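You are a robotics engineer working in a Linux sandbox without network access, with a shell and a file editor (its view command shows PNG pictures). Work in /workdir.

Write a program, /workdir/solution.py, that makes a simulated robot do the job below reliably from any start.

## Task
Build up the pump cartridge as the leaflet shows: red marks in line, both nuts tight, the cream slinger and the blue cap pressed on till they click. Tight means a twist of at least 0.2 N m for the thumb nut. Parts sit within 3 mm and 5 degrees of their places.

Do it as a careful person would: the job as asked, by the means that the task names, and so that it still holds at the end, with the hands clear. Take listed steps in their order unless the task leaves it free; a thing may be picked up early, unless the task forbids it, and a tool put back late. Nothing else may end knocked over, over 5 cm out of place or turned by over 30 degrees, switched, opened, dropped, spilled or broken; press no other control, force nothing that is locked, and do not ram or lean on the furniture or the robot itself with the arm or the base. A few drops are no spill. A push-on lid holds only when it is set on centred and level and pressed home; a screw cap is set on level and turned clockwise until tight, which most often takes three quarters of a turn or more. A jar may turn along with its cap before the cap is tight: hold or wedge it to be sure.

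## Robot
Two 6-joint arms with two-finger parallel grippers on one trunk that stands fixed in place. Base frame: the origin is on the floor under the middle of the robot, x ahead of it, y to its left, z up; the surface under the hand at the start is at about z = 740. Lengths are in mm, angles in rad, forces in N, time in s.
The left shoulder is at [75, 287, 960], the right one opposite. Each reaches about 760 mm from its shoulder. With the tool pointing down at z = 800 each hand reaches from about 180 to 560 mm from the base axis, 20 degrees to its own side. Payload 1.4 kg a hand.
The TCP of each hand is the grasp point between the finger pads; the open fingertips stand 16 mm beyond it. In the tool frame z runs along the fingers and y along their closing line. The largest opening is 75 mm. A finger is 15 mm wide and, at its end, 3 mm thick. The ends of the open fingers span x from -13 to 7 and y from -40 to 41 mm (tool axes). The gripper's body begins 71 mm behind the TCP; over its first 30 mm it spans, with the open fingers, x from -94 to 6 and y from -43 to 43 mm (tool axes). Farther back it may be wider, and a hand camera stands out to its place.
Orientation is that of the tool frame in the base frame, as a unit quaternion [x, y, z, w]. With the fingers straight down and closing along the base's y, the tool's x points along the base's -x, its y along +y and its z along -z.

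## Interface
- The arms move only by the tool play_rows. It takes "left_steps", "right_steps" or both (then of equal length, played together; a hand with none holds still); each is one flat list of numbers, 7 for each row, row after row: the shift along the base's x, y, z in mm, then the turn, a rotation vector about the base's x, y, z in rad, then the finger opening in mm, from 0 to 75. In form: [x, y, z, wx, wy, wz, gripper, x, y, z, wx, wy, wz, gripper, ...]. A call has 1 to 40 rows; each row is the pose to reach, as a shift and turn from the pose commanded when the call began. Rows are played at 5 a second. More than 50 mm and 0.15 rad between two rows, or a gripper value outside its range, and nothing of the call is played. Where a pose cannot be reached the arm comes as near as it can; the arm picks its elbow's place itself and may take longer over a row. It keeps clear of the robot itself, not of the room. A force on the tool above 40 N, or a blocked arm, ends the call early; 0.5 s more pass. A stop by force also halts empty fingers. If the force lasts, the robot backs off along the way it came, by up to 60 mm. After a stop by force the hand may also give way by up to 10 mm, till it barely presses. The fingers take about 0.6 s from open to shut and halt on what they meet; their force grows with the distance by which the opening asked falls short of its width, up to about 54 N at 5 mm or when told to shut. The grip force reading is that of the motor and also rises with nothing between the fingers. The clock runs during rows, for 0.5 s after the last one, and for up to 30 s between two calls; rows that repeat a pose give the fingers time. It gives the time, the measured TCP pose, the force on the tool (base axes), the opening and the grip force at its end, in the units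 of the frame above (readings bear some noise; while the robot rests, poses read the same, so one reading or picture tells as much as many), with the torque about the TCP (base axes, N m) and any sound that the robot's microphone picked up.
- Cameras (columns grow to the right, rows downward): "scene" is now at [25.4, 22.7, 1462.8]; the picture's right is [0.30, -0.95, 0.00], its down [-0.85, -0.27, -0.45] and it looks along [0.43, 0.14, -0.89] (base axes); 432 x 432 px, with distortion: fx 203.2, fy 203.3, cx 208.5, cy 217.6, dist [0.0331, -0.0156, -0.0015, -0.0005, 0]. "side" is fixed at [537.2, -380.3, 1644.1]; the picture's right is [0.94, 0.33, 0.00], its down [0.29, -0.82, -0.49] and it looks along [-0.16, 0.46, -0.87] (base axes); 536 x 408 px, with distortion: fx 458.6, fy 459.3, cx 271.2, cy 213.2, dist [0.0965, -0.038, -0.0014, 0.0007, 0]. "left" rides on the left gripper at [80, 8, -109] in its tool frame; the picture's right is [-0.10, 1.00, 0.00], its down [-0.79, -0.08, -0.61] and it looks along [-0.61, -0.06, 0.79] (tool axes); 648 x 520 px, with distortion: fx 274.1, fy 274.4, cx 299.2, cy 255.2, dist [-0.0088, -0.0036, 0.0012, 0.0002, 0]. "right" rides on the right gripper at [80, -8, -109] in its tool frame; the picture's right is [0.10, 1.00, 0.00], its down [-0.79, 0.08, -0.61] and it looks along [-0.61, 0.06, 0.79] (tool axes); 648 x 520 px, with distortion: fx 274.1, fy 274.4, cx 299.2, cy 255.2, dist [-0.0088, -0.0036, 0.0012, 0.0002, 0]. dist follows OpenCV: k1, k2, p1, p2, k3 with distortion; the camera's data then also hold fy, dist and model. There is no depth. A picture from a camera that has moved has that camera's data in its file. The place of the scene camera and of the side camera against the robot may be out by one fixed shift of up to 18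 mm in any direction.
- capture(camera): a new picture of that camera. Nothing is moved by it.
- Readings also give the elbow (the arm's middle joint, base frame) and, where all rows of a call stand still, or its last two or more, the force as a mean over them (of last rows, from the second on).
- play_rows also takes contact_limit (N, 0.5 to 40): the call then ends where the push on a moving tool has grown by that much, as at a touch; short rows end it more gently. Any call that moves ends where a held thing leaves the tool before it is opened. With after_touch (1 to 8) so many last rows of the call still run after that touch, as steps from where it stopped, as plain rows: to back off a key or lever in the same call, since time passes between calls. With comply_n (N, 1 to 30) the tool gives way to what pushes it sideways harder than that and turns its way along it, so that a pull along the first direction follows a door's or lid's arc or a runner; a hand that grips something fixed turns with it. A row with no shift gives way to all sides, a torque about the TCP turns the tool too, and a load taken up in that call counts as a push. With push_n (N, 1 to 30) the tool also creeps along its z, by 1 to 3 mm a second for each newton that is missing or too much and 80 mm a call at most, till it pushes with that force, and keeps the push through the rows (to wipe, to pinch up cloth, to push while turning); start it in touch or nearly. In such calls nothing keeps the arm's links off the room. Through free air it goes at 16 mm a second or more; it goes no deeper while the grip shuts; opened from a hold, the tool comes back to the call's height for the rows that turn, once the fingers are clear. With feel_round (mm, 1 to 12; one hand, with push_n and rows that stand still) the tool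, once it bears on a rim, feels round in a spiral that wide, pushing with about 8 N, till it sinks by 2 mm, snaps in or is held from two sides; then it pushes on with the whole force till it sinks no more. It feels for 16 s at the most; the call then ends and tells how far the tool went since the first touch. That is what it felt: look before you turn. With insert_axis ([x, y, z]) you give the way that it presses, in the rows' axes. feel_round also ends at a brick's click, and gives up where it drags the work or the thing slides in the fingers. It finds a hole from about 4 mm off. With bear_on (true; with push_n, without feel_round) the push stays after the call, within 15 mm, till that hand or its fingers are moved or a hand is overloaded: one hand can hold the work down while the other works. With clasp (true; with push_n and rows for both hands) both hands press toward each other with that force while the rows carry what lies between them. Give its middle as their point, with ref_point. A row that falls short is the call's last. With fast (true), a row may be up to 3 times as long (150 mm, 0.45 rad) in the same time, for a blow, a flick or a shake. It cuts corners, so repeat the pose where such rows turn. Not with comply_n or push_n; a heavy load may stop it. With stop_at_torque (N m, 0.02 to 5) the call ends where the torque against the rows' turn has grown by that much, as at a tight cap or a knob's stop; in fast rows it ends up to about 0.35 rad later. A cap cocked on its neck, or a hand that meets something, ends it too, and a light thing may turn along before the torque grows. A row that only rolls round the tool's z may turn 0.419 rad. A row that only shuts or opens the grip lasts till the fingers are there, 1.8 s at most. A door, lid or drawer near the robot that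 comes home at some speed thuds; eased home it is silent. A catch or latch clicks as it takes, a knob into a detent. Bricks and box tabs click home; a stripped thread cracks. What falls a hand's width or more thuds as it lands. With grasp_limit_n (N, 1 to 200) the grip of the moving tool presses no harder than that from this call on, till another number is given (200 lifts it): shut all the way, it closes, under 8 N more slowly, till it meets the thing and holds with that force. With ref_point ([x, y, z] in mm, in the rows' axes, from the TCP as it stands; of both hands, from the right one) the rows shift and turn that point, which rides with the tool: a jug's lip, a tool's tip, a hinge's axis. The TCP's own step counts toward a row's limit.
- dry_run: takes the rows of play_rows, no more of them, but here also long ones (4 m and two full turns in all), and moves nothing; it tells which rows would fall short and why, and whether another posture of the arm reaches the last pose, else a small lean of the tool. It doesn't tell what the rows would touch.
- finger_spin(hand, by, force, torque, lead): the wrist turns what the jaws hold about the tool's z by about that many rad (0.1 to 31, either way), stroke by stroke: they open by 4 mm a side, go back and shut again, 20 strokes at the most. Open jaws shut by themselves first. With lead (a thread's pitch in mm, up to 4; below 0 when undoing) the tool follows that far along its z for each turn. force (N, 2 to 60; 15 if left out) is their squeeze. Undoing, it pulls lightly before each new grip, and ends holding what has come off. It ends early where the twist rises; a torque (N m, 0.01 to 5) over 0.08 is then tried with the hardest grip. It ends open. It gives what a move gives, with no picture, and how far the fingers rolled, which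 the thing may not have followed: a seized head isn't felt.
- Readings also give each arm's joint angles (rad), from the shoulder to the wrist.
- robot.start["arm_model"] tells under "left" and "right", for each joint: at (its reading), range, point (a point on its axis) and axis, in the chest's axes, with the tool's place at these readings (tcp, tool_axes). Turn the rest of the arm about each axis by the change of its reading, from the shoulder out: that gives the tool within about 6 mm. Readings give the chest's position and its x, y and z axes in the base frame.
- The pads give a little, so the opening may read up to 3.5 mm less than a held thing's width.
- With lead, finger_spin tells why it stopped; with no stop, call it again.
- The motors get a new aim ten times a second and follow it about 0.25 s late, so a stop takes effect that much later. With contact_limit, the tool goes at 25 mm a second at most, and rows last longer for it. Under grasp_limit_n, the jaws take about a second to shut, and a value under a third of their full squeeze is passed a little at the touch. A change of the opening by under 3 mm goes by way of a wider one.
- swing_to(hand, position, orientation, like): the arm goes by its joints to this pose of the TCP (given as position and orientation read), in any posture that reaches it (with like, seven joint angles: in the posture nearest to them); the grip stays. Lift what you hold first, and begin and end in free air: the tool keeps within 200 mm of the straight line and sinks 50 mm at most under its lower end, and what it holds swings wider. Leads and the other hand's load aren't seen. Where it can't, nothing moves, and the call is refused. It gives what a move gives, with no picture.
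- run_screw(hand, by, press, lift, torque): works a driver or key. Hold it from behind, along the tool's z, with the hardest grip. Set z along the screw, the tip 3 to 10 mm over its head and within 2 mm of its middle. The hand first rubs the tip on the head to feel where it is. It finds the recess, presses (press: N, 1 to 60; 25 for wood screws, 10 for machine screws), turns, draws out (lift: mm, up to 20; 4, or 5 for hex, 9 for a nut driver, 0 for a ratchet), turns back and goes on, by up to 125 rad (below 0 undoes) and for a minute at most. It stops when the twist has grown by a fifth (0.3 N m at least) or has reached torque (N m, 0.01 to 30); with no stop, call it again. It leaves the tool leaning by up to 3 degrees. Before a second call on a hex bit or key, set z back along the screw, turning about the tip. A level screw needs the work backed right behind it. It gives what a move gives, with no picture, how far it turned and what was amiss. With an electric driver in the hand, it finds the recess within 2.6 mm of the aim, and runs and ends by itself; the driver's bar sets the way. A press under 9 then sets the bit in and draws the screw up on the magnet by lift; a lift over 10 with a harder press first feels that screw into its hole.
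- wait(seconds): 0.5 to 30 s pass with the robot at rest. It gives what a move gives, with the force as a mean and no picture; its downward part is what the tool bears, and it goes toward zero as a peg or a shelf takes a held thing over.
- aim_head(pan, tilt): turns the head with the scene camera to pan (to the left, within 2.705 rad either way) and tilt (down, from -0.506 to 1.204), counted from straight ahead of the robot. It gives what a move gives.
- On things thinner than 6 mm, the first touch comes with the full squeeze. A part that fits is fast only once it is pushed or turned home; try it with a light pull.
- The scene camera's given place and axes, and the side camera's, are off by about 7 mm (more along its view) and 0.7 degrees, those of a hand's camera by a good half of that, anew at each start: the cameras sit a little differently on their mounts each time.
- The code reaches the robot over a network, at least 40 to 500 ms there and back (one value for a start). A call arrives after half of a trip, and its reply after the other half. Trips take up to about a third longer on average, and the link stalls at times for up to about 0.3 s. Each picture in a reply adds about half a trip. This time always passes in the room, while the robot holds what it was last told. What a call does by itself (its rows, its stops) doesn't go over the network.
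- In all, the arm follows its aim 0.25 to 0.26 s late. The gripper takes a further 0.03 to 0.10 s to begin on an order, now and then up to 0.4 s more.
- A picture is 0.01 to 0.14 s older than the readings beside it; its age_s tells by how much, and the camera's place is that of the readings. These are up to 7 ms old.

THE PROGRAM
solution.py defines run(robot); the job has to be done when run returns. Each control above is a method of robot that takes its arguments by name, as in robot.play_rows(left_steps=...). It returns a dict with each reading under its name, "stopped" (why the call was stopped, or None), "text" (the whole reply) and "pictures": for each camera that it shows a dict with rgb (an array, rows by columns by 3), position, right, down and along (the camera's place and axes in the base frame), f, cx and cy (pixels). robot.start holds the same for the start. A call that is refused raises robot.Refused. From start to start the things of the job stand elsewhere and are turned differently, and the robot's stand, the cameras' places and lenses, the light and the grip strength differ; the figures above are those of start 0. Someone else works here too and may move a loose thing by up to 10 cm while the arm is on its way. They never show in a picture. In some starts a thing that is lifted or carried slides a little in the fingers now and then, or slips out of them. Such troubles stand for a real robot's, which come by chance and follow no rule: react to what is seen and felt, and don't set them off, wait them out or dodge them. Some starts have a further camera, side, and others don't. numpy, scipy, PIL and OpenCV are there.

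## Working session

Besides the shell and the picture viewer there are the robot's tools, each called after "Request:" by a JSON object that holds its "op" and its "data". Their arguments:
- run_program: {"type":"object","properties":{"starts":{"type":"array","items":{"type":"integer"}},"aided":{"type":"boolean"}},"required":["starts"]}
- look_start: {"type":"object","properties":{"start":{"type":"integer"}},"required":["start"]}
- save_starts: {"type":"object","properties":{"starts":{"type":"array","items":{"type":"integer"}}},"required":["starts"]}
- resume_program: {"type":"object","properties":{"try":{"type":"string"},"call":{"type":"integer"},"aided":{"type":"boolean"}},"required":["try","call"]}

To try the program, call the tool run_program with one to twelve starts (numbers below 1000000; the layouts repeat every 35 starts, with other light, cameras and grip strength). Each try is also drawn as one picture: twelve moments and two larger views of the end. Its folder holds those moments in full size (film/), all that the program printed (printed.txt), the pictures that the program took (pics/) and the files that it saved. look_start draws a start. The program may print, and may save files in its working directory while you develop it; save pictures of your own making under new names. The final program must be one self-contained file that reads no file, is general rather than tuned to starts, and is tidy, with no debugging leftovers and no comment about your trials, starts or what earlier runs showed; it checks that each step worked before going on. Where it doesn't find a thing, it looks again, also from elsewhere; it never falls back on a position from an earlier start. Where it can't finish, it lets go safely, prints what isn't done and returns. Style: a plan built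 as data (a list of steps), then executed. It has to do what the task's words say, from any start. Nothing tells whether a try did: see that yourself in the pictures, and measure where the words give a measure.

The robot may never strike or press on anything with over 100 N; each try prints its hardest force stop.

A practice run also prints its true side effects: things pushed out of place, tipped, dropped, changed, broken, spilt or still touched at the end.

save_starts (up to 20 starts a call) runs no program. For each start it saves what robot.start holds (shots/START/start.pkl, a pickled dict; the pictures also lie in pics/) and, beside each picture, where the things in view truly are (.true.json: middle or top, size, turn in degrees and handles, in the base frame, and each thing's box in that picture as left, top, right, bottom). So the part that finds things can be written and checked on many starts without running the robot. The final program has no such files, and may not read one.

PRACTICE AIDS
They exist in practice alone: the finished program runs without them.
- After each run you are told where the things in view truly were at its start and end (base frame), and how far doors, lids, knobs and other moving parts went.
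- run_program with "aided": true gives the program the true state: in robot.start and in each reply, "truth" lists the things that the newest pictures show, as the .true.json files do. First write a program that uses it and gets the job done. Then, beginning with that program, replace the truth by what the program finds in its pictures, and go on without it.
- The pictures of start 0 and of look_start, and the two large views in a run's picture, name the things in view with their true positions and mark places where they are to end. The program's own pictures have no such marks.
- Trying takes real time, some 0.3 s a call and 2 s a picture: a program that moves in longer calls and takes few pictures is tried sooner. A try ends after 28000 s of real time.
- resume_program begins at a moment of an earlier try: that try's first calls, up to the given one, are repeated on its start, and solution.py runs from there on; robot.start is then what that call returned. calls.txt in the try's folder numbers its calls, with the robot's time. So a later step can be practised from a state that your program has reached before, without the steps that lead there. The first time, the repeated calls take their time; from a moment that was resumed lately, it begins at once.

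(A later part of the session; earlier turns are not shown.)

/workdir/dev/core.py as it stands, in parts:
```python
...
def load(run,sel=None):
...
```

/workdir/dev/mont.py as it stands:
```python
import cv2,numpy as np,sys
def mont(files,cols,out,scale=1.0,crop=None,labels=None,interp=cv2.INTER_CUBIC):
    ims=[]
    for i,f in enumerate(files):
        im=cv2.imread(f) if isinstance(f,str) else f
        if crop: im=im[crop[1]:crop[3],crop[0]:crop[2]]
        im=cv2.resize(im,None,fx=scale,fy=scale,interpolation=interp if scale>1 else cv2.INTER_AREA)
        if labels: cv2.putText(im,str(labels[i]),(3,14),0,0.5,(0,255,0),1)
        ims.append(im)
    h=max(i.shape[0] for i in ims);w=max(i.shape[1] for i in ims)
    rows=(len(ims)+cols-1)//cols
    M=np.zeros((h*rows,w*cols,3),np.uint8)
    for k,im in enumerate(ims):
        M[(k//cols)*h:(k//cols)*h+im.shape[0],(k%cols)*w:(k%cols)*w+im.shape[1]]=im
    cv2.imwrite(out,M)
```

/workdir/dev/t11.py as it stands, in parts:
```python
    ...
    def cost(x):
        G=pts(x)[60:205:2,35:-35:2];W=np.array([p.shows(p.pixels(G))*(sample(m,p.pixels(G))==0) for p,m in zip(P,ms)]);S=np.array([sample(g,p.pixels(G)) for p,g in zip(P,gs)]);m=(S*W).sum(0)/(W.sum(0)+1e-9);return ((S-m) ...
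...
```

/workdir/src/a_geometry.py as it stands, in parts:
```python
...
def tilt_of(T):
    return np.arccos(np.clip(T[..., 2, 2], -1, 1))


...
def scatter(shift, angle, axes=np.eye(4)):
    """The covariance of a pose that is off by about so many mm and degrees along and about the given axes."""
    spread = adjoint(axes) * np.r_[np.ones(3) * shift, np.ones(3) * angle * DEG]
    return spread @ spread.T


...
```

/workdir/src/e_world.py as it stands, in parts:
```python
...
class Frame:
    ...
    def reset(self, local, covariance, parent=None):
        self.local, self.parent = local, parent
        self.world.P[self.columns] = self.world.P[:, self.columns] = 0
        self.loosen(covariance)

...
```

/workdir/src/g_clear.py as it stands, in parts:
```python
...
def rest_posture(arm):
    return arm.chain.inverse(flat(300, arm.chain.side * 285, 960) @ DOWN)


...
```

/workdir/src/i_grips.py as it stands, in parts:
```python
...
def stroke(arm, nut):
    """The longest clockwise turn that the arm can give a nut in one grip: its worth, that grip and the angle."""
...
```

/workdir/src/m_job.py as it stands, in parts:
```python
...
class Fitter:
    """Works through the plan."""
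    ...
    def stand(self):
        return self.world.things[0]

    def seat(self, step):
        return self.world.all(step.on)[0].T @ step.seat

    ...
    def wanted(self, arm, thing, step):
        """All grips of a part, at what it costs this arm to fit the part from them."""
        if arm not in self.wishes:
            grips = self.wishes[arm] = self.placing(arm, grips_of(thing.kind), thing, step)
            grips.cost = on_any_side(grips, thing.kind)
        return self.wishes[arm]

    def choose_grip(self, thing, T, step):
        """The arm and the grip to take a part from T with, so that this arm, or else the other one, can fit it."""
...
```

```bash
cd /workdir; cat src/k_handle.py src/m_job.py dev/x1.py dev/t21.py dev/show.py; ls runs
```

```text
# ---------------------------------------------------------------- taking, passing on and putting down

def held_grip(arm):
    """The grip that the arm has on what it holds."""
    return Grips(inv(arm.held.local)[None], *np.array([[arm.width], [arm.width], [0.0]]))


def sighted(world, picture, thing):
    least = 0.18 if thing.kind.colour is BROWN else 0.28
    return picture is not None and world.sight(picture, picture.arm, thing, thing.shape, least).quality >= least


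def may_have_slid(thing, shift, angle):
    """Allow for a held thing having slid along the pads and swung between them."""
    thing.loosen(scatter((shift, 0.15, shift), (0.7, angle, 0.7), inv(thing.local) @ pose(PAD)))


def reach_for(arm, thing, grip):
    """Bring the open fingers round a thing, looking at it twice on the way."""
    world = arm.world

    def tool(back):
        return thing.T @ grip.G @ pose(-back * Z)

    arm.settle(arm.way_to(arm.inverse(tool(STANDOFF)), grip.opening), grip.opening)
    standing = thing.parent is None and abs(thing.T[2, 2]) > 0.995
    if thing.parent is None:
        thing.loosen(scatter(2.5, 3, pose(thing.shape.centre)))
    if standing and thing.kind not in NESTS:
        foot = apply(thing.T, thing.shape.corners)[:, 2].min()
        world.rest(thing, thing.T[2, 3] - foot + (TABLE if foot < TABLE + 7.5 else TABLE + 15))
    for back in (18, 0):
        picture = arm.look()
        sight_fixtures(world, picture, thing.centre)
        if not sighted(world, picture, thing) and back:
            raise Trouble(f"the {thing.kind.name} is not where it was")
        arm.settle(arm.straight(tool(back + 16), tool(back), pace=12))


def close_on(arm, thing, grip):
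    """Shut the fingers, make sure that the thing is between them, and reckon where it now sits."""
    before = inv(arm.T) @ thing.T
    arm.play([arm.goal] * 6, 0)
    width = arm.opening
    if not max(grip.width - 4, 1.2) < width < grip.width + 2.5:
        arm.grip(grip.opening)
        raise Trouble(f"the fingers shut to {width} mm and missed the {thing.kind.name}")
    off = untwist(pose(-PAD) @ before @ grip.G @ pose(PAD)) * (1, 0, 1, 0, 1, 0)
    thing.reset(pose(PAD) @ twist(off) @ pose(-PAD) @ inv(grip.G), scatter(0.15, 0.5), arm)
    may_have_slid(thing, 0.7, 2)
    arm.held, arm.width = thing, grip.width


def pick(arm, thing, grip):
    reach_for(arm, thing, grip)
    close_on(arm, thing, grip)
    arm.line(raised(arm.forward(arm.goal), 30), pace=8)


def let_go(arm, opening, parent=None):
    """Take the strain out of the arm and open the fingers."""
    thing, arm.held = arm.held, None
    thing.attach(parent)
    arm.push = np.zeros(6)
    arm.play([arm.q] * 2)
    arm.grip(opening)


def pass_on(giver, plan):
    """Hand the held thing to the other arm."""
    world, thing = giver.world, giver.held
    taker = world.other(giver)
    giver.settle(giver.way_to(plan.q))
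    may_have_slid(thing, 1.5, 5)
    sighted(world, giver.look(), thing)
    reach_for(taker, thing, plan.grip)
    close_on(taker, thing, plan.grip)
    giver.held = None
    giver.grip(giver.width + 8)
    giver.line(giver.forward(giver.goal) @ pose(-STANDOFF * Z), pace=12)
    taker.line(taker.forward(taker.goal) @ pose(-STANDOFF / 2 * Z))


def on_bench(world, points):
    cells = np.round((points[..., :2] - GRID[0, 0, :2]) / CELL).astype(int).clip(0, np.array(GRID.shape[:2]) - 1)
    return world.bench[cells[..., 0], cells[..., 1]].all(-1)


def resting_places(arm, keep_free=()):
    """Poses of the tool that put the held thing on a free piece of the bench: upright if it can, else as it hangs."""
    world, thing = arm.world, arm.held
    shape, grip = thing.shape, held_grip(arm)
    places = arm.chain.points[0] * (1, 1, 0) + RANDOM.uniform((190, -330, TABLE + 8), (480, 330, TABLE + 8), (1500, 3))
    gap = body_gap((places[:, None] + 200 * Z, np.array([shape.radius])),
                   [(other, raised(T, 200)) for other, T in [*world.obstacles(), *keep_free]])
    worth = np.minimum(gap, 45) - np.abs(norm(places - arm.chain.points[0], axis=1) - 380) / 8
    worth[~on_bench(world, ring(places[:, None], 2 * shape.radius + 40)) | (gap < 3)] = -np.inf
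    for attitude in (pose(), DOWN @ pose(R=thing.local[:3, :3])):
        lying = attitude @ pose(-shape.centre)
        lying = raised(lying, -8 - apply(lying, shape.corners)[:, 2].min())
        ways = Grips(turn(Z, angles(24)) @ lying @ grip.G, *np.repeat([grip.width, grip.width, [0]], 24, axis=1))
        for k in np.argsort(-worth)[:min(40, np.isfinite(worth).sum())]:
            able = placing(arm, ways, thing, pose(places[k]), 0, 60).best(24)
            yield from pose(places[k]) @ RANDOM.permutation(able.G)[:4]


def set_down(arm, tool):
    arm.settle(arm.way_to(arm.inverse(raised(tool, 60))))
    arm.settle(arm.straight(raised(tool, 6)))
    arm.line(raised(tool, -4), pace=3)
    let_go(arm, arm.width + 14)
    arm.line(raised(tool, 60), pace=15)


# ---------------------------------------------------------------- the job

@dataclass
class Step:
    """One part to be fitted: its seat on another part, and the heights over the seat at which it meets a rim."""

    kind: Kind
    on: Kind
    seat: np.ndarray
    rims: tuple
    drop: float = 0.0  # the height from which it is left to slide home
    aside: float = 0.0  # how far the first rim's middle lies off the seat's, along y
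    finish: str = ""


PLAN = [
    *[Step(PIN, STAND, flat(x, y, 22), (12,), drop=3) for x, y in PIN_HOLES],
    Step(THICK_RING, STAND, flat(0, 0, 34), (74, 14)),
    Step(TALL_ROTOR, STAND, flat(0, 0, 23.5), (22, 10.5), aside=1.5),
    *[Step(LONG_VANE, TALL_ROTOR, flat(x, 0, 10.5), (21.5,), drop=15) for x in (16, -16)],
    Step(MIDDLE_PLATE, STAND, flat(0, 0, 56), (52,)),
    Step(THIN_RING, STAND, flat(0, 0, 66), (42,)),
    Step(SHORT_ROTOR, TALL_ROTOR, flat(0, 0, 42.5), (16, 9.5), aside=1.5),
    *[Step(SHORT_VANE, SHORT_ROTOR, flat(x, 0, 0), (15.5,), drop=10) for x in (16, -16)],
    Step(COVER, STAND, flat(0, 0, 82), (26,)),
    *[Step(WASHER, STAND, flat(x, 0, 94), (14,), drop=6) for x in STUDS],
    *[Step(NUT, STAND, flat(x, 0, 98), (10,), finish="screw") for x in STUDS],
    Step(BUSH, COVER, flat(0, 0, 3), (25, 9)),
    Step(SLINGER, SHORT_ROTOR, flat(0, 0, 37), (7,), finish="click"),
    Step(CAP, COVER, flat(0, -PORT, 3.5), (8.5,), finish="click"),
    Step(VALVE, COVER, flat(0, PORT, 4), (8,), drop=2),
]
CLEAR_HEIGHT = TABLE + 135
AROUND = np.array(list(product(np.arange(-3.6, 3.7, 0.3), np.arange(-3.6, 3.7, 0.3), [0])))


class Fitter:
    """Works through the plan."""

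    def __init__(self, robot):
        self.world, self.wishes = World(robot), {}
        for arm in self.world.arms:
            arm.read(robot.start)
            arm.stay()

    @property
    def stand(self):
        return self.world.things[0]

    def seat(self, step):
        return self.world.all(step.on)[0].T @ step.seat

    def placing(self, arm, grips, thing, step):
        seat = self.seat(step)
        return placing(arm, grips, thing, seat, step.drop, CLEAR_HEIGHT - seat[2, 3], 4 if step.finish == "screw" else 1)

    def wanted(self, arm, thing, step):
        """All grips of a part, at what it costs this arm to fit the part from them."""
        if arm not in self.wishes:
            grips = self.wishes[arm] = self.placing(arm, grips_of(thing.kind), thing, step)
            grips.cost = on_any_side(grips, thing.kind)
        return self.wishes[arm]

    def choose_grip(self, thing, T, step):
        """The arm and the grip to take a part from T with, so that this arm, or else the other one, can fit it."""
        picks = {arm: picking(arm, thing, T) for arm in self.world.arms}
        options = []
        for arm, grips in picks.items():
            if len(grips.best()):
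                total = grips.cost + self.wanted(arm, thing, step).cost
                options.append((total.min(), arm, grips[total.argmin()]))
        for arm, grips in picks.items():
            ways = len(grips) // len(thing.kind.symmetries)
            for grip in grips[grips.cost.reshape(-1, ways).argmin(0) * ways + np.arange(ways)].best(24)[::3]:
                if min(option[0] for option in options) > grip.cost + 2.5:
                    cost = meeting(arm, grip, self.wanted(self.world.other(arm), thing, step)).cost
                    options.append((grip.cost + 2 + min(cost, 20), arm, grip))
        return min(options, key=lambda option: option[0], default=(np.inf, None, None))

    def fetch(self, step):
        """Get a part for the step into a hand that can fit it. Gives that arm and its grip."""
        world, self.wishes = self.world, {}
        parts = [thing for thing in world.all(step.kind) if not thing.fitted]
        for _ in range(3):
            (_, arm, grip), part = min(((self.choose_grip(part, part.T, step), part) for part in parts),
                                       key=lambda option: option[0][0])
            if arm is None:
                raise Trouble(f"the {step.kind.name} lies where it cannot be gripped")
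            world.other(arm).make_room(part.centre)
            pick(arm, part, grip)
            for last in (False, True):
                ways = self.placing(arm, held_grip(arm).turned(part.kind), part, step).best()
                cost = ways.cost.min(initial=np.inf)
                if cost > 2.5 and not last:
                    plan = meeting(arm, held_grip(arm)[0], self.wanted(world.other(arm), part, step))
                    if plan.cost + 2 < cost:
                        pass_on(arm, plan)
                        arm = world.other(arm)
                        continue
                if len(ways):
                    return arm, ways[0]
            set_down(arm, min(islice(resting_places(arm), 8),
                              key=lambda tool: self.choose_grip(part, tool @ part.local, step)[0]))
            parts = [part]
        raise Trouble(f"no grip was found from which the {step.kind.name} can be fitted")

    def stack(self, step):
        """What to look at to learn where a step's seat is."""
        plates = [thing for thing in self.world.things if thing.fitted and thing.kind in PLATES]
        top = sorted(plates, key=lambda plate: plate.T[2, 3])[-1:]
        return list(dict.fromkeys([self.stand, *top, *self.world.all(step.on)]))

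    def line_up(self, arm, step, grip):
        """Hold the part just over its first rim and look from two sides. Gives the tool's pose for each height."""
        world, part, other = self.world, arm.held, self.world.other(arm)
        part.reframe(inv(grip.G @ part.local))

        def tool(height):
            return raised(self.seat(step), height) @ inv(part.local)

        other.make_room(self.stand.centre)
        arm.travel(arm.inverse(tool(CLEAR_HEIGHT - self.seat(step)[2, 3])))
        self.stand.loosen(scatter((1, 1, 0), (0, 0, 1)))
        may_have_slid(part, 1.5, 5)
        picture = arm.look()
        for thing in (self.stand, part):
            sighted(world, picture, thing)
        arm.settle(arm.straight(tool(step.rims[0] + 7)))
        points = np.r_[ring(part.T[:3, 3], min(part.kind.size[0], 80)), ring(part.centre, 4)]
        side = other.look_at(points, 30, taken=[arm.camera.T[:3, 3]], shun=[arm.inverse(tool(step.drop))])
        for picture in (side, arm.look()):
            for thing in (*self.stack(step), part):
                sighted(world, picture, thing)
        return tool

    def offset(self, part, step):
        """Where a part is, counted from its seat."""
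        return part.T[:3, 3] - self.seat(step)[:3, 3]

    def feel_in(self, arm, step, tool, rim, middle):
        """Tap the part on a rim, each time where the way in is likeliest, till it goes in. Gives where it did.

        A tap is made by the shoulder alone: the other joints stick, so it is known where the part will land.
        """
        part, odds, shoulder = arm.held, (1 + (AROUND ** 2).sum(1) / 2) ** -2.5, np.eye(6)[1]
        caught, miss = np.exp(-cdist(AROUND, AROUND, "sqeuclidean")), np.zeros(3)
        for _ in range(14):
            aim = middle + AROUND[(caught @ odds).argmax()]
            q = arm.inverse(shifted(tool(rim), aim - miss))
            dip = shoulder / -arm.chain.jacobian(q)[2, 1]
            arm.play([*arm.straight(shifted(tool(rim + 4), aim), pace=8), *(q - 3.5 * dip + SHAKE),
                      *(q + shoulder * FRICTION + np.outer((0, 1.5, 2.5), dip))])
            landed = self.offset(part, step)
            arm.shake([arm.inverse(shifted(tool(max(rim - 6, step.drop)), landed * (1, 1, 0) - miss))])
            there = self.offset(part, step)
            self.note("tap", rim, aim, landed, there)
            if there[2] < rim - 2.7:
                return there * (1, 1, 0)
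            miss += 0.5 * (landed - aim) * (1, 1, 0)
            for tried, share in ((landed, 0.85), (there, 0.5)):
                odds = odds * (1 - share * np.exp(-((middle + AROUND - tried)[:, :2] ** 2).sum(1) / 0.7))
        raise Trouble(f"the {part.kind.name} does not go in")

    def note(self, *a):
        say('  ', *a)

    def lower(self, arm, step, tool):
        middle = step.aside * self.stand.T[:3, 1]
        for rim in step.rims:
            middle = (self.feel_in(arm, step, tool, rim, middle) - middle) / 2
        if self.offset(arm.held, step)[2] > step.drop + 1:
            arm.shake(arm.straight(shifted(tool(step.drop or -2), middle), pace=6))
        self.note("lowered", self.offset(arm.held, step))
        if self.offset(arm.held, step)[2] > step.drop + 2.5:
            raise Trouble(f"the {step.kind.name} does not go home")

    def release(self, arm, step):
        """Let go of the fitted part, opening as wide as there is room, and draw the hand up."""
        world, part = self.world, arm.held
        openings = np.minimum(arm.width + np.array([5, 9, 14]), WIDEST)
        gaps = [hand_gap(raised(arm.T, np.array([0, 10, 25])), wide, wide, world.obstacles(), 2.5).min() for wide in openings]
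        let_go(arm, openings[np.argmax(gaps + openings / 20)], self.stand)
        arm.line(raised(arm.T, 15), raised(arm.T, CLEAR_HEIGHT + 15 - arm.T[2, 3]), pace=10)
        part.reset(inv(self.stand.T) @ self.seat(step), scatter((0.6, 0.6, 2), 1), self.stand)
        part.fitted = True

    def fit(self, step):
        arm, grip = self.fetch(step)
        part = arm.held
        tool = self.line_up(arm, step, grip)
        self.lower(arm, step, tool)
        self.release(arm, step)
        for hand in self.world.arms:
            picture = hand.look()
            for thing in (self.stand, part):
                sighted(self.world, picture, thing)
        self.note("FITTED", part.kind.name, self.offset(part, step), truth(part.kind))
def main(robot):
    f=restore(robot,'/workdir/runs/023_start0/ck_0089.pkl');w=f.world
    st=PLAN[14];a=w.right;t=a.held
    for h in w.arms: h.read(robot.start)
    let_go(a,38,f.stand);a.line(raised(a.T,45))
    (v,g,ang),a=max(((stroke(h,t),h) for h in w.arms),key=lambda o:o[0][0]);say(a.name,v,ang,lean(t.T@g.G));o=w.other(a)
    o.withdraw()
    a.travel(a.inverse(raised(t.T@g.G,40)),38)
    arc=lambda step:a.inverse(t.T@turn(Z,-np.linspace(0,ang,int(ang/step)+1))@g.G)
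    p=o.look_at(ring(t.centre,30),20,shun=arc(.7));sighted(w,p,f.stand);sighted(w,p,t);say(f.offset(t,st),truth(NUT))
    a.settle(a.straight(t.T@g.G))
    for k in range(24):
        fast=k<11;q=arc(.3 if fast else .1);T0_=a.T
        try: a.play([*[q[0]]*2,*q],0,**(dict(fast=True) if fast else dict(stop_at_torque=.3)))
        except Stopped as e: say('STOP',e,a.force,a.torque,rotvec((a.T@inv(T0_))[:3,:3])[2]);break
        say('  ',k,a.opening,a.force,a.torque,'lag',(untwist(inv(a.forward(a.goal))@a.T)*np.repeat([1,1000],3)).round(1))
        t.local=raised(t.local,-.5);t.loosen(scatter((0,0,.5),0))
        a.play([*[q[-1]]*2,*arc(.3)[::-1]],38,fast=True)
        if k%3==2: p=o.look();sighted(w,p,t);say(f.offset(t,st),truth(NUT))
    o.shake([o.goal]);say('other',o.T[:3,3]-o.forward(o.goal)[:3,3])
    a.play([a.q]*3,38);a.settle(arc(.13)[6::-1]);a.grip(0);T0_=a.T;G=inv(t.T)@a.T
    for d in (.03,.05,.07,.1,.13,.16,.2,.25,.3,.4):
        a.play([a.inverse(t.T@turn(Z,-d)@G)]*3);say(d,rotvec((a.T@inv(T0_))[:3,:3])[2]*1000,a.torque,a.opening)
run=guarded(main)
from core import *
for r in map(int,sys.argv[1:]):
    w,P=pickle.load(open(f'sv{r}.pkl','rb'));f=Fitter.__new__(Fitter);f.world=w
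    for a in w.arms: a.q=a.goal=rest_posture(a);a.opening=30
    print(r,f.stand.T[:2,3].round(),[ (free_gap(a,a.q,30),a.chain.room(a.q)) for a in w.arms])
    for st in PLAN:
        ts=[t for t in w.all(st.kind) if not t.fitted]
        if not ts: continue
        t=ts[0];t0=time.time();c,a,g=f.choose_grip(t,st)
        print(t.kind.name,t.centre.round(),f'{c:.1f}',a and (a.name,g.width,g.opening,round(g.cost,1),round(180-tilt_of(t.T@g.G)/DEG)),f'{time.time()-t0:.1f}s')
        t.reset(f.seat(st),scatter(1,1));t.fitted=True
"""show.py run n1 n2 ... [-b box] [-s scale] [-f] : dumps with overlays"""
from core import *
import argparse
a=argparse.ArgumentParser();a.add_argument('run');a.add_argument('n',type=int,nargs='+');a.add_argument('-b',type=int,default=0);a.add_argument('-s',type=float,default=1);a.add_argument('-c',type=int,default=3);a.add_argument('-r',action='store_true');a.add_argument('-p',type=float,nargs=3);a=a.parse_args()
ims=[]
for n in a.n:
    T,fo,mi,di,rgb,th,gr,name,c=pickle.load(open(glob.glob(f'/workdir/runs/{a.run}')[0]+f'/d/{n:04d}.pkl','rb'))
    p=Picture(dict(rgb=rgb,f=fo[0],fy=fo[1],cx=mi[0],cy=mi[1],dist=di));p.T=T;p.grippers=[(gripper(round(o,1)),G) for o,G in gr]
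    B=[] if a.r else [(KINDS[k].shape,T) for k,T in th if k!='leaflet' and apply(inv(p.T),T[:3,3])[2]>10 and (p.shows(p.pixels(T[:3,3]),-200))]
    im=draw(p,B,a.s,(a.p or c) if a.b else None,a.b);cv2.putText(im,f'{n} {name}',(4,14),0,.5,(0,255,255),1);ims.append(im)
while len(ims)%a.c and len(ims)>a.c: ims.append(ims[0]*0)
cv2.imwrite('/workdir/v/a.png',np.vstack([np.hstack(ims[i:i+a.c]) for i in range(0,len(ims),a.c)]))
003_start0
004_start0
005_start0
005_start1
006_start1
007_start0
007_start26
008_start2
008_start70
009_start0
009_start26
010_start26
011_start105
011_start106
011_start107
011_start108
011_start109
011_start110
011_start111
011_start112
011_start113
011_start114
011_start115
011_start116
012_start26
013_start117
013_start118
013_start119
013_start120
013_start121
013_start122
013_start123
013_start124
013_start125
013_start126
013_start127
013_start128
014_start0
015_start0
016_start0
017_start0
018_start0
019_start0
020_start0
021_start0
022_start0
023_start0
024_start0
025_start0
```

```bash
cd /workdir; ls v shots | head -80; cat runs/020_start0/log.txt | grep -v "see\|settle" | cut -c1-200 | head -120
```

```text
shots:
0
1
10
11
12
13
14
15
16
17
18
19
2
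20
21
22
23
24
25
26
27
28
29
3
30
31
32
33
34
35
36
4
5
6
7
70
8
9

v:
a.png
b.png
side_0.png
side_a.png
side_b.png
  69 Fitter.choose_grip dowel pin at [ 367. -104.  746.] cost 0.00 left w=6.0 lean=0 [1.6s]
  69 Fitter.choose_grip dowel pin at [ 365. -159.  746.] cost 0.41 left w=6.0 lean=15 [0.8s]
  75 close_on 4.6 of 6.0 [0.0s]
  84    tap 12 [-0. -0.  0.] [-0.9   0.61  0.  ] [-0.74  0.13  5.48]
  85    lowered [-0.52  0.31  1.52]
  90    FITTED dowel pin [-0.14 -0.05  1.17] [([27.6, 16.7], 22.0, 149, 0)]
  90 ==== checkpoint 1 real 121s cpu 4s
  90 Fitter.choose_grip dowel pin at [ 365. -159.  746.] cost 0.41 left w=6.0 lean=15 [1.5s]
  97 close_on 4.5 of 6.0 [0.0s]
 106    tap 12 [-0. -0.  0.] [-0.74  0.3   0.  ] [-0.1   1.02  5.79]
 107    lowered [0.15 0.57 2.37]
 112    FITTED dowel pin [ 0.06  0.16 -0.06] [([27.6, 16.7], 22.0, 149, 0), ([-27.5, 17.5], 22.0, -80, 0)]
 112 ==== checkpoint 2 real 167s cpu 7s
 112 Fitter.choose_grip thick stator ring at [266. 304. 755.] cost 0.00 left w=60.0 lean=1 [0.2s]
 118 close_on 59.7 of 60.0 [0.0s]
 128    tap 75.5 [-0. -0.  0.] [-0.29  1.16  0.  ] [ 0.2   1.86 65.55]
 130    tap 14 [-0. -0.  0.] [-1.27  2.08  0.  ] [-0.65  2.47  6.12]
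 131    lowered [-0.24  1.8   0.77]
 136    FITTED thick stator ring [-0.65  0.98  0.21] [([-0.3, 1.0], 34.0, 0, 0)]
 136 ==== checkpoint 3 real 218s cpu 9s
 136 Fitter.choose_grip tall rotor at [580. 517. 740.] cost 0.84 left w=8.0 lean=23 [0.2s]
 142 close_on 7.6 of 8.0 [0.0s]
 152    tap 22 [-0. -0.  0.] [0.08 1.46 0.  ] [-0.14  0.54 21.39]
 154    tap 22 [-0.  -0.3  0. ] [-0.99  0.69  0.  ] [-0.75  0.7  21.3 ]
 156    tap 22 [ 0.3 -0.3  0. ] [-2.27  2.81  0.  ] [-2.64  3.85 15.71]
 158    tap 10.5 [-0. -0.  0.] [-0.97  1.29  0.  ] [-0.52  1.84  3.97]
 159    lowered [0.02 1.64 0.81]
 164    FITTED tall rotor [ 0.46  0.36 -0.33] [([0.0, 0.0], 23.0, -1, 0)]
 164 ==== checkpoint 4 real 289s cpu 10s
 164 Fitter.choose_grip long vane at [ 303. -102.  749.] cost 1.65 left w=4.0 lean=30 [0.4s]
 164 Fitter.choose_grip long vane at [ 300. -158.  749.] cost 1.65 left w=4.0 lean=30 [0.2s]
 171 close_on 2.7 of 4.0 [0.0s]
 180    tap 21.5 [-0. -0.  0.] [ 1.6  -1.69  0.  ] [ 6.78 -4.87 22.74]
 182    tap 21.5 [-0. -0.  0.] [ 1.42 -1.16  0.  ] [ 7.07 -4.03 22.83]
 184    tap 21.5 [-0. -0.  0.] [ 1.45 -1.25  0.  ] [ 7.01 -4.3  22.68]
 186    tap 21.5 [-0. -0.  0.] [ 0.74 -0.19  0.  ] [ 0.82  0.35 14.85]
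 187    lowered [ 0.47  0.36 14.95]
 192    FITTED long vane [ 0.21 -0.07  0.47] [([16.7, -0.7], 34.0, -1, 0)]
 192 ==== checkpoint 5 real 362s cpu 12s
 192 Fitter.choose_grip long vane at [ 303. -102.  749.] cost 1.14 left w=4.0 lean=15 [0.4s]
 199 close_on 3.0 of 4.0 [0.0s]
 208    tap 21.5 [-0. -0.  0.] [-1.01  0.4   0.  ] [-2.16  0.33 14.7 ]
 209    lowered [-2.1  -0.18 15.07]
 214    FITTED long vane [ 0.92  0.26 -0.07] [([-17.5, -0.5], 34.0, -1, 0), ([16.7, -0.7], 34.0, -1, 0)]
 214 ==== checkpoint 6 real 418s cpu 14s
 214 Fitter.choose_grip middle plate at [433. 535. 750.] cost 8.84 left w=60.0 lean=33 [0.3s]
 220 close_on 59.7 of 60.0 [0.0s]
 231 close_on 59.6 of 60.0 [0.0s]
 234 pass_on  [0.5s]
 243    tap 53.5 [-0. -0.  0.] [-1.82  0.03  0.  ] [-2.21  0.24 38.61]
 244    lowered [ 0.1  -0.04  1.03]
 249    FITTED middle plate [-0.17  0.61  0.8 ] [([0.0, 0.0], 56.0, -180, 0)]
 249 ==== checkpoint 7 real 615s cpu 16s
 249 Fitter.choose_grip thin stator ring at [277. 513. 753.] cost 0.16 left w=60.0 lean=13 [0.1s]
 255 close_on 59.8 of 60.0 [0.0s]
 265    tap 43.5 [-0. -0.  0.] [-0.35  1.02  0.  ] [ 0.14  1.51 35.69]
 266    lowered [0.84 0.7  0.8 ]
 271    FITTED thin stator ring [0.36 0.03 0.73] [([0.0, 0.0], 66.0, 0, 0)]
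 271 ==== checkpoint 8 real 736s cpu 17s
 271 Fitter.choose_grip short rotor at [498. 408. 755.] cost 0.01 left w=12.0 lean=1 [0.3s]
 277 close_on 11.1 of 12.0 [0.0s]
 287    tap 16 [-0. -0.  0.] [-0.7 -0.2  0. ] [-0.36 -0.11 16.04]
 289    tap 16 [ 0.6 -0.   0. ] [ 0.52 -0.3   0.  ] [ 1.15 -0.12 16.2 ]
 291    tap 16 [-0.   0.9  0. ] [-0.63  1.48  0.  ] [-0.97  1.26 10.  ]
 293    tap 9.5 [-0. -0.  0.] [-0.91  1.75  0.  ] [-0.83  1.1   3.06]
 294    lowered [-1.27  0.12  0.04]
 299    FITTED short rotor [-0.57  0.63 -0.31] [([-1.0, -0.3], 66.0, -1, 0)]
 299 ==== checkpoint 9 real 923s cpu 19s
 299 Fitter.choose_grip short vane at [ 229. -188.  740.] cost 5.85 right w=4.0 lean=22 [0.9s]
 299 Fitter.choose_grip short vane at [ 624. -184.  740.] cost 6.04 right w=4.0 lean=30 [0.6s]
Traceback (most recent call last):
  File "/workdir/dev/harness.py", line 64, in run
    try: main(Spy(robot))
         ~~~~^^^^^^^^^^^^
  File "/workdir/dev/x1.py", line 4, in main
    f.fit(st);checkpoint(f,k+1)
    ~~~~~^^^^
  File "/workdir/src/m_job.py", line 187, in fit
    arm, grip = self.fetch(step)
                ~~~~~~~~~~^^^^^^
  File "/workdir/src/m_job.py", line 91, in fetch
    pick(arm, part, grip)
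    ~~~~^^^^^^^^^^^^^^^^^
  File "/workdir/src/k_handle.py", line 55, in pick
    reach_for(arm, thing, grip)
    ~~~~~~~~~^^^^^^^^^^^^^^^^^^
  File "/workdir/src/k_handle.py", line 37, in reach_for
    raise Trouble(f"the {thing.kind.name} is not where it was")
core.Trouble: the short vane is not where it was
 301 end real 936s cpu 20s
```

View /workdir/start0/pics/000_side.png

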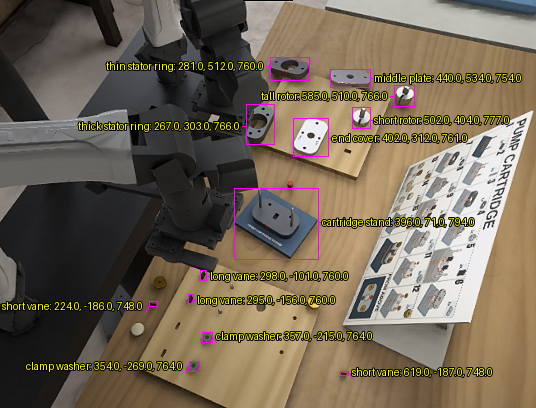

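```bash
cd /workdir; ls runs/003_start0 runs/004_start0 runs/005_start0 | head -90 | tr '\n' ' '; echo; ls dev; cat shots/0/pics/*side.true.json | python3 -c "
import json,sys
d=json.load(sys.stdin)
for t in (d if isinstance(d,list) else d.get('things',d)): print({k:v for k,v in t.items() if k!='box'})"
```

```text
runs/003_start0: calls.txt film film.png pics printed.txt solution.py  runs/004_start0: c001_left_leaf.png c002_left_leaf.png c003_left_leaf.png c004_left_stand.png c005_left_stand.png c006_left_stand.png c007_left_stand.png c008_left_stand.png c009_left_stand.png c010_left_stand.png c011_left_thick.png c012_left_thick.png c013_left_thick.png c014_left_thick.png c015_left_thick.png c016_left_cover.png c017_left_cover.png c018_left_cover.png c019_left_cover.png c020_left_cover.png c021_left_srotor.png c022_left_srotor.png c023_left_srotor.png c024_left_srotor.png c025_left_middle.png c026_left_middle.png c027_left_middle.png c028_left_middle.png c029_left_thin.png c030_left_thin.png c031_left_thin.png c032_left_thin.png c033_left_thin.png c034_left_trotor.png c035_left_trotor.png c036_left_trotor.png c037_left_bush.png c038_left_bush.png c039_left_bush.png c040_left_bush.png c041_left_blue.png c042_left_blue.png c043_left_blue.png c044_left_blue.png c045_right_lvane.png c046_right_lvane.png c047_right_lvane.png c048_right_lvane.png c049_right_pin.png c050_right_pin.png c051_right_pin.png c052_right_pin.png c053_right_washer.png c054_right_washer.png c055_right_washer.png c056_right_washer.png c057_right_svane.png c058_right_svane.png c059_right_svane.png c060_right_svane.png calls.txt film film.png log.pkl pics printed.txt solution.py  runs/005_start0: calls.txt film film.png log.pkl pics printed.txt solution.py 
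007_start0.fit
007_start0.obs
007_start26.fit
007_start26.obs
__pycache__
a.log
cal.pkl
core.py
ed.py
harness.py
lib0.py
lib1.py
mont.py
show.py
survey_sol.py
sv105.pkl
sv106.pkl
sv107.pkl
sv108.pkl
sv109.pkl
sv110.pkl
sv111.pkl
sv112.pkl
sv113.pkl
sv114.pkl
sv115.pkl
sv116.pkl
sv117.pkl
sv118.pkl
sv119.pkl
sv120.pkl
sv121.pkl
sv122.pkl
sv123.pkl
sv124.pkl
sv125.pkl
sv126.pkl
sv127.pkl
sv128.pkl
t1.py
t10.py
t11.py
t12.py
t13.py
t14.py
t15.py
t16.py
t17.py
t18.py
t19.py
t2.py
t20.py
t21.py
t3.py
t4.py
t5.py
t6.py
t7.py
t8.py
t9.py
vis0.py
x1.py
{'name': 'cartridge stand', 'centre': [396.0, 71.0, 794.0], 'size': [150.0, 110.0, 108.0], 'yaw': -15.0, 'tilt': 0, 'foot_top_z': [740.0, 847.0]}
{'name': 'thick stator ring', 'centre': [267.0, 303.0, 766.0], 'size': [104.0, 60.0, 22.0], 'yaw': -92.0, 'tilt': 0, 'foot_top_z': [755.0, 777.0]}
{'name': 'middle plate', 'centre': [440.0, 534.0, 754.0], 'size': [104.0, 60.0, 10.0], 'yaw': 21.0, 'tilt': 13, 'foot_top_z': [738.0, 770.0]}
{'name': 'thin stator ring', 'centre': [281.0, 512.0, 760.0], 'size': [104.0, 60.0, 16.0], 'yaw': -12.0, 'tilt': 14, 'foot_top_z': [738.0, 782.0]}
{'name': 'end cover', 'centre': [402.0, 312.0, 761.0], 'size': [104.0, 60.0, 12.0], 'yaw': -94.0, 'tilt': 0, 'foot_top_z': [755.0, 767.0]}
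{'name': 'tall rotor', 'centre': [585.0, 510.0, 766.0], 'size': [41.0, 42.0, 52.0], 'yaw': 71.0, 'tilt': 0, 'foot_top_z': [740.0, 792.0]}
{'name': 'short rotor', 'centre': [502.0, 404.0, 777.0], 'size': [41.0, 42.0, 44.0], 'yaw': 86.0, 'tilt': 0, 'foot_top_z': [755.0, 799.0]}
{'name': 'long vane', 'centre': [298.0, -101.0, 760.0], 'size': [13.0, 4.0, 21.0], 'yaw': -93.0, 'tilt': 0, 'foot_top_z': [749.0, 770.0]}
{'name': 'short vane', 'centre': [619.0, -187.0, 748.0], 'size': [13.0, 4.0, 15.0], 'yaw': 14.0, 'tilt': 0, 'foot_top_z': [740.0, 755.0]}
{'name': 'dowel pin', 'centre': [363.0, -105.0, 759.0], 'size': [6.0, 6.0, 26.0], 'yaw': -93.0, 'tilt': 0, 'foot_top_z': [746.0, 772.0]}
{'name': 'clamp washer', 'centre': [357.0, -215.0, 764.0], 'size': [18.0, 18.0, 4.0], 'yaw': -93.0, 'tilt': 0, 'foot_top_z': [762.0, 766.0]}
{'name': 'long vane', 'centre': [295.0, -156.0, 760.0], 'size': [13.0, 4.0, 21.0], 'yaw': -93.0, 'tilt': 0, 'foot_top_z': [749.0, 770.0]}
{'name': 'short vane', 'centre': [224.0, -186.0, 748.0], 'size': [13.0, 4.0, 15.0], 'yaw': 10.0, 'tilt': 0, 'foot_top_z': [740.0, 755.0]}
{'name': 'dowel pin', 'centre': [360.0, -160.0, 759.0], 'size': [6.0, 6.0, 26.0], 'yaw': -93.0, 'tilt': 0, 'foot_top_z': [746.0, 772.0]}
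{'name': 'clamp washer', 'centre': [354.0, -269.0, 764.0], 'size': [18.0, 18.0, 4.0], 'yaw': -93.0, 'tilt': 0, 'foot_top_z': [762.0, 766.0]}
{'name': 'bearing bush', 'centre': [262.0, 91.0, 748.0], 'size': [24.0, 24.0, 17.0], 'yaw': 19.0, 'tilt': 0, 'foot_top_z': [740.0, 757.0]}
```

```bash
cd /workdir; python3 -c "
import cv2,numpy as np
ims=[cv2.imread(f'runs/004_start0/c00{k}_left_leaf.png')[::-1,::-1] for k in (1,2,3)]
cv2.imwrite('v/a.png',np.hstack(ims))"
```

```text
(no output)
```

View /workdir/v/a.png

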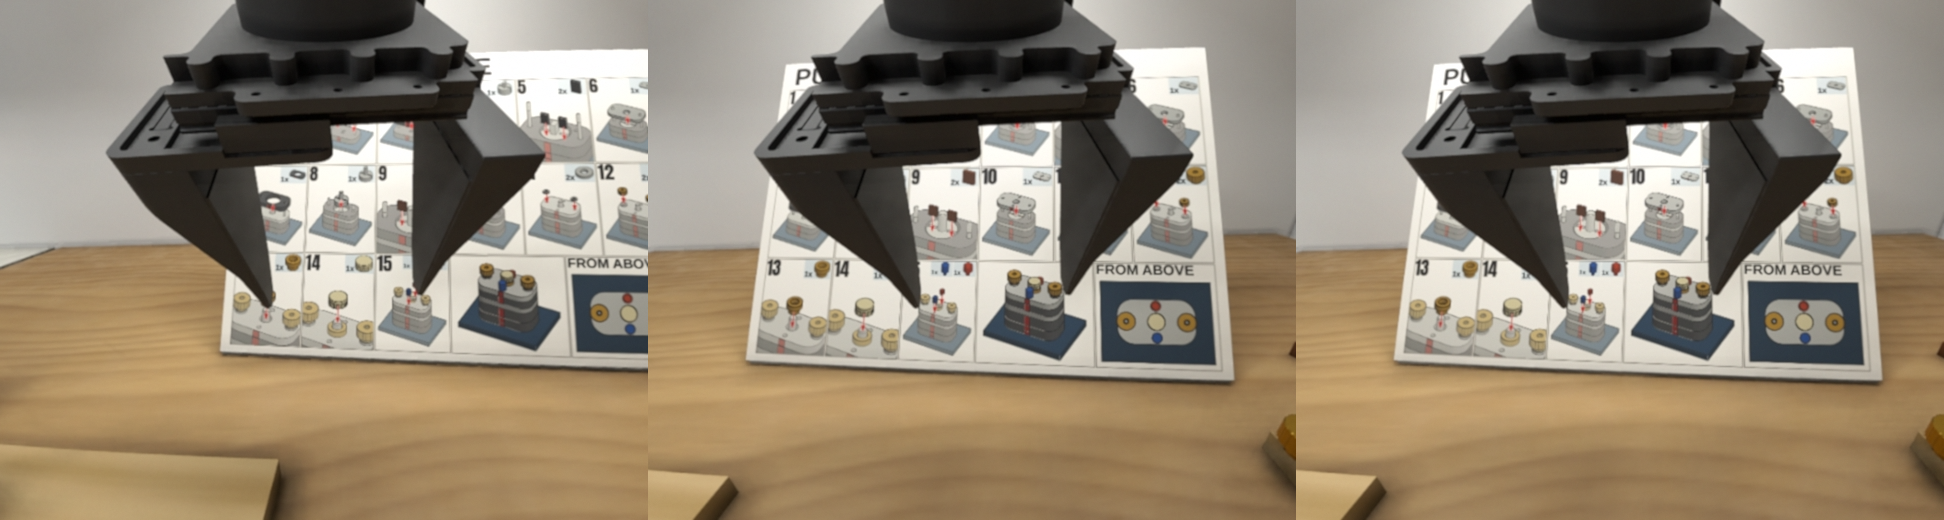

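```bash
cd /workdir/dev; cat > t22.py <<'E'
from core import *
import json
for s in range(35):
    T={}
    for f in glob.glob(f'/workdir/shots/{s}/pics/*.true.json'):
        d=json.load(open(f))
        for t in (d if isinstance(d,list) else d.get('things',d)): T[t['name'],tuple(t['centre'])]=t
    st=[t for t in T.values() if 'stand' in t['name']][0];c=np.array(st['centre'][:2])
    far=[(t['name'][:10],int(min(norm(np.array(t['centre'][:2])-(60,y)) for y in(300,-300)))) for t in T.values() if 'stand' not in t['name']]
    print(s,c,st['yaw'],int(norm(c-(60,300))),int(norm(c-(60,-300))),len(T),[f for f in far if f[1]>540])
E
python3 t22.py; cat t20.py
```

```text
0 [396.  71.] -15.0 406 500 16 [('tall rotor', 565), ('short vane', 570)]
1 [566. 100.] -79.0 544 645 16 [('end cover', 609), ('short roto', 610), ('short vane', 611)]
2 [438. 153.] 136.0 405 589 16 [('thick stat', 556)]
3 [561. 158.] -72.0 520 678 16 [('middle pla', 646), ('tall rotor', 644), ('short vane', 688)]
4 [603. 111.] 69.0 574 681 16 [('middle pla', 722), ('thin stato', 588), ('tall rotor', 630), ('bearing bu', 617)]
5 [524. 233.] 179.0 468 706 16 [('tall rotor', 596), ('short roto', 609)]
6 [496. 224.] -7.0 442 681 16 [('end cover', 542), ('tall rotor', 559), ('short roto', 573)]
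7 [631.  74.] 80.0 614 682 16 [('middle pla', 645), ('tall rotor', 582), ('short roto', 550)]
8 [478. 135.] -112.0 449 603 16 []
9 [524.  35.] 15.0 534 572 16 [('end cover', 545), ('tall rotor', 615), ('bearing bu', 578)]
10 [526. 184.] -84.0 480 671 16 [('tall rotor', 588), ('short roto', 651), ('short vane', 562)]
11 [558. 165.] 171.0 515 681 16 [('short roto', 587), ('short vane', 591), ('bearing bu', 631)]
12 [498.  97.] -16.0 482 591 16 [('end cover', 546), ('tall rotor', 579)]
13 [419. 189.] -179.0 375 606 16 [('thick stat', 568), ('short vane', 617)]
14 [616.  75.] 178.0 599 670 16 [('thin stato', 600), ('short vane', 688)]
15 [611. 284.] 8.0 551 802 16 [('middle pla', 636), ('tall rotor', 685)]
16 [520. 303.] 80.0 460 758 16 [('thin stato', 678), ('tall rotor', 564), ('short vane', 580), ('bearing bu', 607)]
17 [471. 264.] 8.0 412 697 16 [('short roto', 606)]
18 [594. 178.] -133.0 547 716 16 [('thin stato', 640), ('tall rotor', 576), ('short roto', 603)]
19 [566. 117.] 52.0 538 655 16 [('tall rotor', 659)]
20 [404. 194.] 84.0 359 601 16 [('middle pla', 623), ('end cover', 548)]
21 [517. 111.] -1.0 494 614 16 []
22 [392. 139.] 105.0 368 550 16 [('middle pla', 656), ('short vane', 611)]
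23 [424.  97.] -147.0 416 538 16 [('thick stat', 566), ('middle pla', 666), ('short roto', 721), ('bearing bu', 656)]
24 [369. 189.] -3.0 328 578 16 [('end cover', 600), ('short vane', 557)]
25 [274. 170.] -6.0 250 516 16 []
26 [341.  77.] 7.0 358 470 16 []
27 [515. 203.] 107.0 465 678 16 [('middle pla', 550), ('thin stato', 667), ('short roto', 632), ('short vane', 582)]
28 [360. 192.] -80.0 318 576 16 []
29 [447.  36.] -177.0 468 512 16 [('tall rotor', 625), ('short roto', 632)]
30 [491. 149.] -93.0 456 622 16 [('short roto', 568), ('short vane', 610), ('bearing bu', 581)]
31 [606. 229.] -9.0 550 760 16 [('middle pla', 687), ('tall rotor', 636), ('bearing bu', 592)]
32 [427. 248.] 104.0 370 659 16 [('short roto', 600), ('bearing bu', 606)]
33 [408. 150.] -145.0 378 568 16 [('short roto', 626), ('bearing bu', 556)]
34 [524.  68.] 125.0 518 592 16 [('thin stato', 588), ('short vane', 587)]
from core import *
it={k:[] for k in (COVER,BUSH,CAP,VALVE,SLINGER,NUT,SHORT_VANE)}
for r in (106,109,110,111,113,115,119,122,123,124):
    w,P=pickle.load(open(f'sv{r}.pkl','rb'))
    for t in w.things:
        if t.kind in it and tilt_of(t.T)<.1:
            it[t.kind].append([[v.picture for v in best_views(P,t.centre,20,[],4)],flat(*t.T[:2,3],740 if t.T[2,3]<747 else 755,yaw_of(t.T)),[]])
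pr=scatter((3,3,.7),(.3,.3,3));S=lambda *a,**k:Solid(*a,soft=.05,**k)
shapefit(it[COVER],lambda t:Shape(S(oblong(104,60,21),0,12,bores=[(t[0],0,0),(t[1],0,t[2]),(t[3],0,-t[4]),(7.8,t[5],0),(7.8,-t[5],0)])),[18.5,7,21,7,21,40.5],pr,4,1.5,name='cover')
shapefit(it[BUSH],lambda t:Shape(S(circle(t[0]),0,t[1]),S(circle(t[2]),t[1],t[3],bores=[(t[4],0,0)])),[17,9,24,17,13.4],pr,5,1.5,name='bush')
shapefit(it[CAP],lambda t:Shape(S(circle(t[0]),0,t[1]),S(circle(t[2]),t[1],t[3])),[6,9,14,25],pr,5,1.5,name='cap')
shapefit(it[VALVE],lambda t:Shape(S(circle(t[0]),0,t[1]),S(circle(t[2]),t[1],t[3]-1.5),S(circle(t[2]),t[3]-1.5,t[3],top=circle(t[2]-3))),[6,8,14,20],pr,5,1.5,name='valve')
shapefit(it[SLINGER],lambda t:Shape(S(circle(t[0]),t[1],t[2])),[24,0,12],pr,5,1.5,name='slinger')
shapefit(it[NUT],lambda t:Shape(S(circle(t[0]),0,t[1]),S(circle(t[2]),t[1],t[3],bores=[(t[4],0,0)])),[15,6,26,18,6.6],pr,5,1.5,name='nut')
seen={}
for f in glob.glob('/workdir/runs/01[13]*/log.pkl'):
    for n,_,m in pickle.load(open(f,'rb')):
        for t in m.get('truth') or []: seen.setdefault(t['name'],set()).add((tuple(t['size']),t['tilt']==0 and tuple(t['foot_top_z'])))
for k,v in seen.items():
    if 'ring' not in k and 'plate' not in k: print(k,v)
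```

```bash
cd /workdir/dev; cat > t21.py <<'E'
from core import *
def lean(T): return round(180-tilt_of(T)/DEG)
for r in map(int,sys.argv[1:]):
    w,P=pickle.load(open(f'sv{r}.pkl','rb'));f=Fitter.__new__(Fitter);f.world=w
    for a in w.arms: a.q=a.goal=rest_posture(a);a.opening=30
    print(r,r%35,f.stand.T[:2,3].round(),round(norm(f.stand.T[:2,3]-(60,300))),end=': ')
    for st in PLAN:
        ts=[t for t in w.all(st.kind) if not t.fitted]
        if not ts: print('NO',st.kind.name,end='; ');continue
        t=ts[0];t0=time.time();f.wishes={};c,a,g=f.choose_grip(t,t.T,st)
        pl=min(f.wanted(h,t,st).cost.min() for h in w.arms)
        if c>3 or pl>1.5: print(t.kind.name,f'{c:.1f}/{pl:.1f}',a and f'{a.name[0]}{g.width:.0f}@{lean(t.T@g.G)}',end='; ')
        t.reset(f.seat(st),scatter(1,1));t.fitted=True
        if st.kind is NUT: v,g,ang=stroke(w.left,t);print('stroke',round(ang/DEG),g is not None and lean(t.T@g.G),end='; ')
    print()
E
(python3 t21.py 105 106 107 108 109 110 111 112 113 114 115 116 > /tmp/a.txt 2>&1 &  python3 t21.py 117 118 119 120 121 122 123 124 125 126 127 128 > /tmp/b.txt 2>&1; wait); cat /tmp/a.txt /tmp/b.txt
```

```text
105 0 [405.  71.] 414: thick stator ring 4.2/0.0 l32@7; short vane 5.9/1.2 r4@23; short vane 2.5/2.2 r4@37; end cover 10.0/0.2 l60@34; stroke 180 8; stroke 180 0; 
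106 1 [564. 105.] 541: dowel pin 6.4/3.7 r6@0; dowel pin 3.1/1.9 l6@30; thick stator ring 3.9/2.3 l60@0; long vane 1.9/1.8 l4@22; short vane 22.7/inf r13@37; short vane 2.6/2.2 l4@37; end cover 23.2/1.3 l60@45; thumb nut 5.8/2.8 r24@44; stroke 105 37; thumb nut 18.6/0.6 r24@22; stroke 150 22; bearing bush 1.9/1.5 l24@23; red valve 22.0/inf r14@0; 
107 2 [439. 157.] 406: thick stator ring 22.7/0.1 l60@22; thin stator ring 4.2/0.1 l32@8; short vane 6.3/2.3 r13@0; end cover 22.2/0.3 l60@1; thumb nut 4.6/0.0 r24@38; stroke 180 0; stroke 180 8; 
108 3 [555. 163.] 514: dowel pin 22.0/inf l6@0; thick stator ring 3.8/0.7 l60@35; NO middle plate; thin stator ring 5.7/0.5 l60@8; short vane inf/inf None; short vane 2.7/2.2 l4@7; stroke 105 22; thumb nut 4.5/0.1 l24@38; stroke 180 7; slinger 22.8/0.3 r24@30; red valve 2.1/2.0 l14@22; 
109 4 [594. 106.] 568: thick stator ring 5.0/2.8 l32@30; tall rotor 5.5/0.8 l42@53; long vane 22.0/inf r4@0; long vane 6.4/3.6 l4@23; middle plate inf/3.6 None; thin stator ring 5.3/2.8 l32@36; short vane 22.0/inf r4@0; short vane 8.2/3.5 l4@15; end cover 22.2/3.4 l60@0; thumb nut 4.5/3.2 l24@37; stroke 105 37; thumb nut 6.9/2.8 r24@2; stroke 90 37; bearing bush 2.7/2.0 l24@30; blue cap 22.0/inf l14@0; red valve 22.1/1.5 r14@22; 
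110 5 [529. 228.] 474: thick stator ring 4.3/0.4 l32@8; tall rotor 22.2/0.3 l8@38; thin stator ring 4.0/0.4 l32@0; short vane 7.1/2.3 r4@15; stroke 180 0; thumb nut 22.0/1.0 r24@1; stroke 135 22; 
111 6 [496. 223.] 442: thin stator ring 4.0/0.2 l32@0; short vane 6.9/2.2 r4@7; end cover 22.3/0.4 l60@30; thumb nut 5.8/0.2 l24@45; stroke 180 7; stroke 180 0; bearing bush 22.0/0.3 r24@0; red valve inf/0.0 None; 
112 7 [641.  76.] 623: dowel pin 6.3/3.7 r6@0; dowel pin 6.5/4.0 r6@1; thick stator ring 6.2/3.3 l32@37; tall rotor 22.2/1.4 l14@30; long vane 22.0/inf r4@1; long vane 22.0/inf r4@0; middle plate 22.5/inf l60@38; thin stator ring 5.3/3.2 l32@21; short vane 22.0/5.3 r4@0; short vane 22.0/inf r4@0; end cover 8.7/4.1 l60@30; washer 2.8/2.1 l18@45; washer 5.4/1.7 r18@22; thumb nut 6.1/5.6 l24@45; stroke 60 45; thumb nut inf/4.4 None; stroke 75 45; bearing bush 22.1/3.1 r24@15; slinger 2.9/1.9 l24@37; red valve 23.5/inf r14@45; 
113 8 [476. 135.] 447: short rotor 22.2/0.1 l12@26; short vane 5.9/1.0 r4@37; thumb nut 7.2/0.0 r24@36; stroke 180 7; thumb nut 6.1/0.0 r18@5; stroke 180 7; red valve 22.0/0.2 r14@0; 
114 9 [524.  33.] 535: thick stator ring 4.7/2.5 l32@22; middle plate 5.0/1.7 l60@17; thin stator ring 9.9/1.4 l60@15; short vane 22.0/inf l4@0; short vane 2.6/2.2 r4@37; end cover inf/1.5 None; thumb nut 5.9/2.7 l24@30; stroke 90 37; stroke 120 15; bearing bush 2.5/1.5 r24@30; blue cap 2.2/1.8 r14@23; red valve 22.3/1.1 r14@45; 
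115 10 [518. 191.] 471: short rotor 5.6/0.1 l42@45; short vane 8.1/1.2 r4@38; short vane 7.2/1.1 r4@15; thumb nut 6.8/0.1 r24@44; stroke 180 7; thumb nut 22.2/0.0 r24@30; stroke 180 8; 
116 11 [554. 162.] 513: short vane 9.6/2.3 r4@45; short vane 22.0/inf l4@8; end cover 22.6/0.9 l60@1; thumb nut 3.3/0.2 l24@31; stroke 180 7; thumb nut 3.3/3.2 l24@30; stroke 105 37; bearing bush 3.1/1.2 l24@37; slinger 23.3/0.6 r24@37; red valve 3.8/2.5 l14@15; 
117 12 [491. 106.] 473: NO tall rotor; Traceback (most recent call last):
  File "/workdir/dev/t21.py", line 10, in <module>
    t=ts[0];t0=time.time();f.wishes={};c,a,g=f.choose_grip(t,t.T,st)
                                             ~~~~~~~~~~~~~^^^^^^^^^^
  File "/workdir/src/m_job.py", line 72, in choose_grip
    total = grips.cost + self.wanted(arm, thing, step).cost
                         ~~~~~~~~~~~^^^^^^^^^^^^^^^^^^
  File "/workdir/src/m_job.py", line 62, in wanted
    grips = self.wishes[arm] = self.placing(arm, grips_of(thing.kind), thing, step)
                               ~~~~~~~~~~~~^^^^^^^^^^^^^^^^^^^^^^^^^^^^^^^^^^^^^^^^
  File "/workdir/src/m_job.py", line 56, in placing
    seat = self.seat(step)
  File "/workdir/src/m_job.py", line 53, in seat
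    return self.world.all(step.on)[0].T @ step.seat
           ~~~~~~~~~~~~~~~~~~~~~~~^^^
IndexError: list index out of range
```

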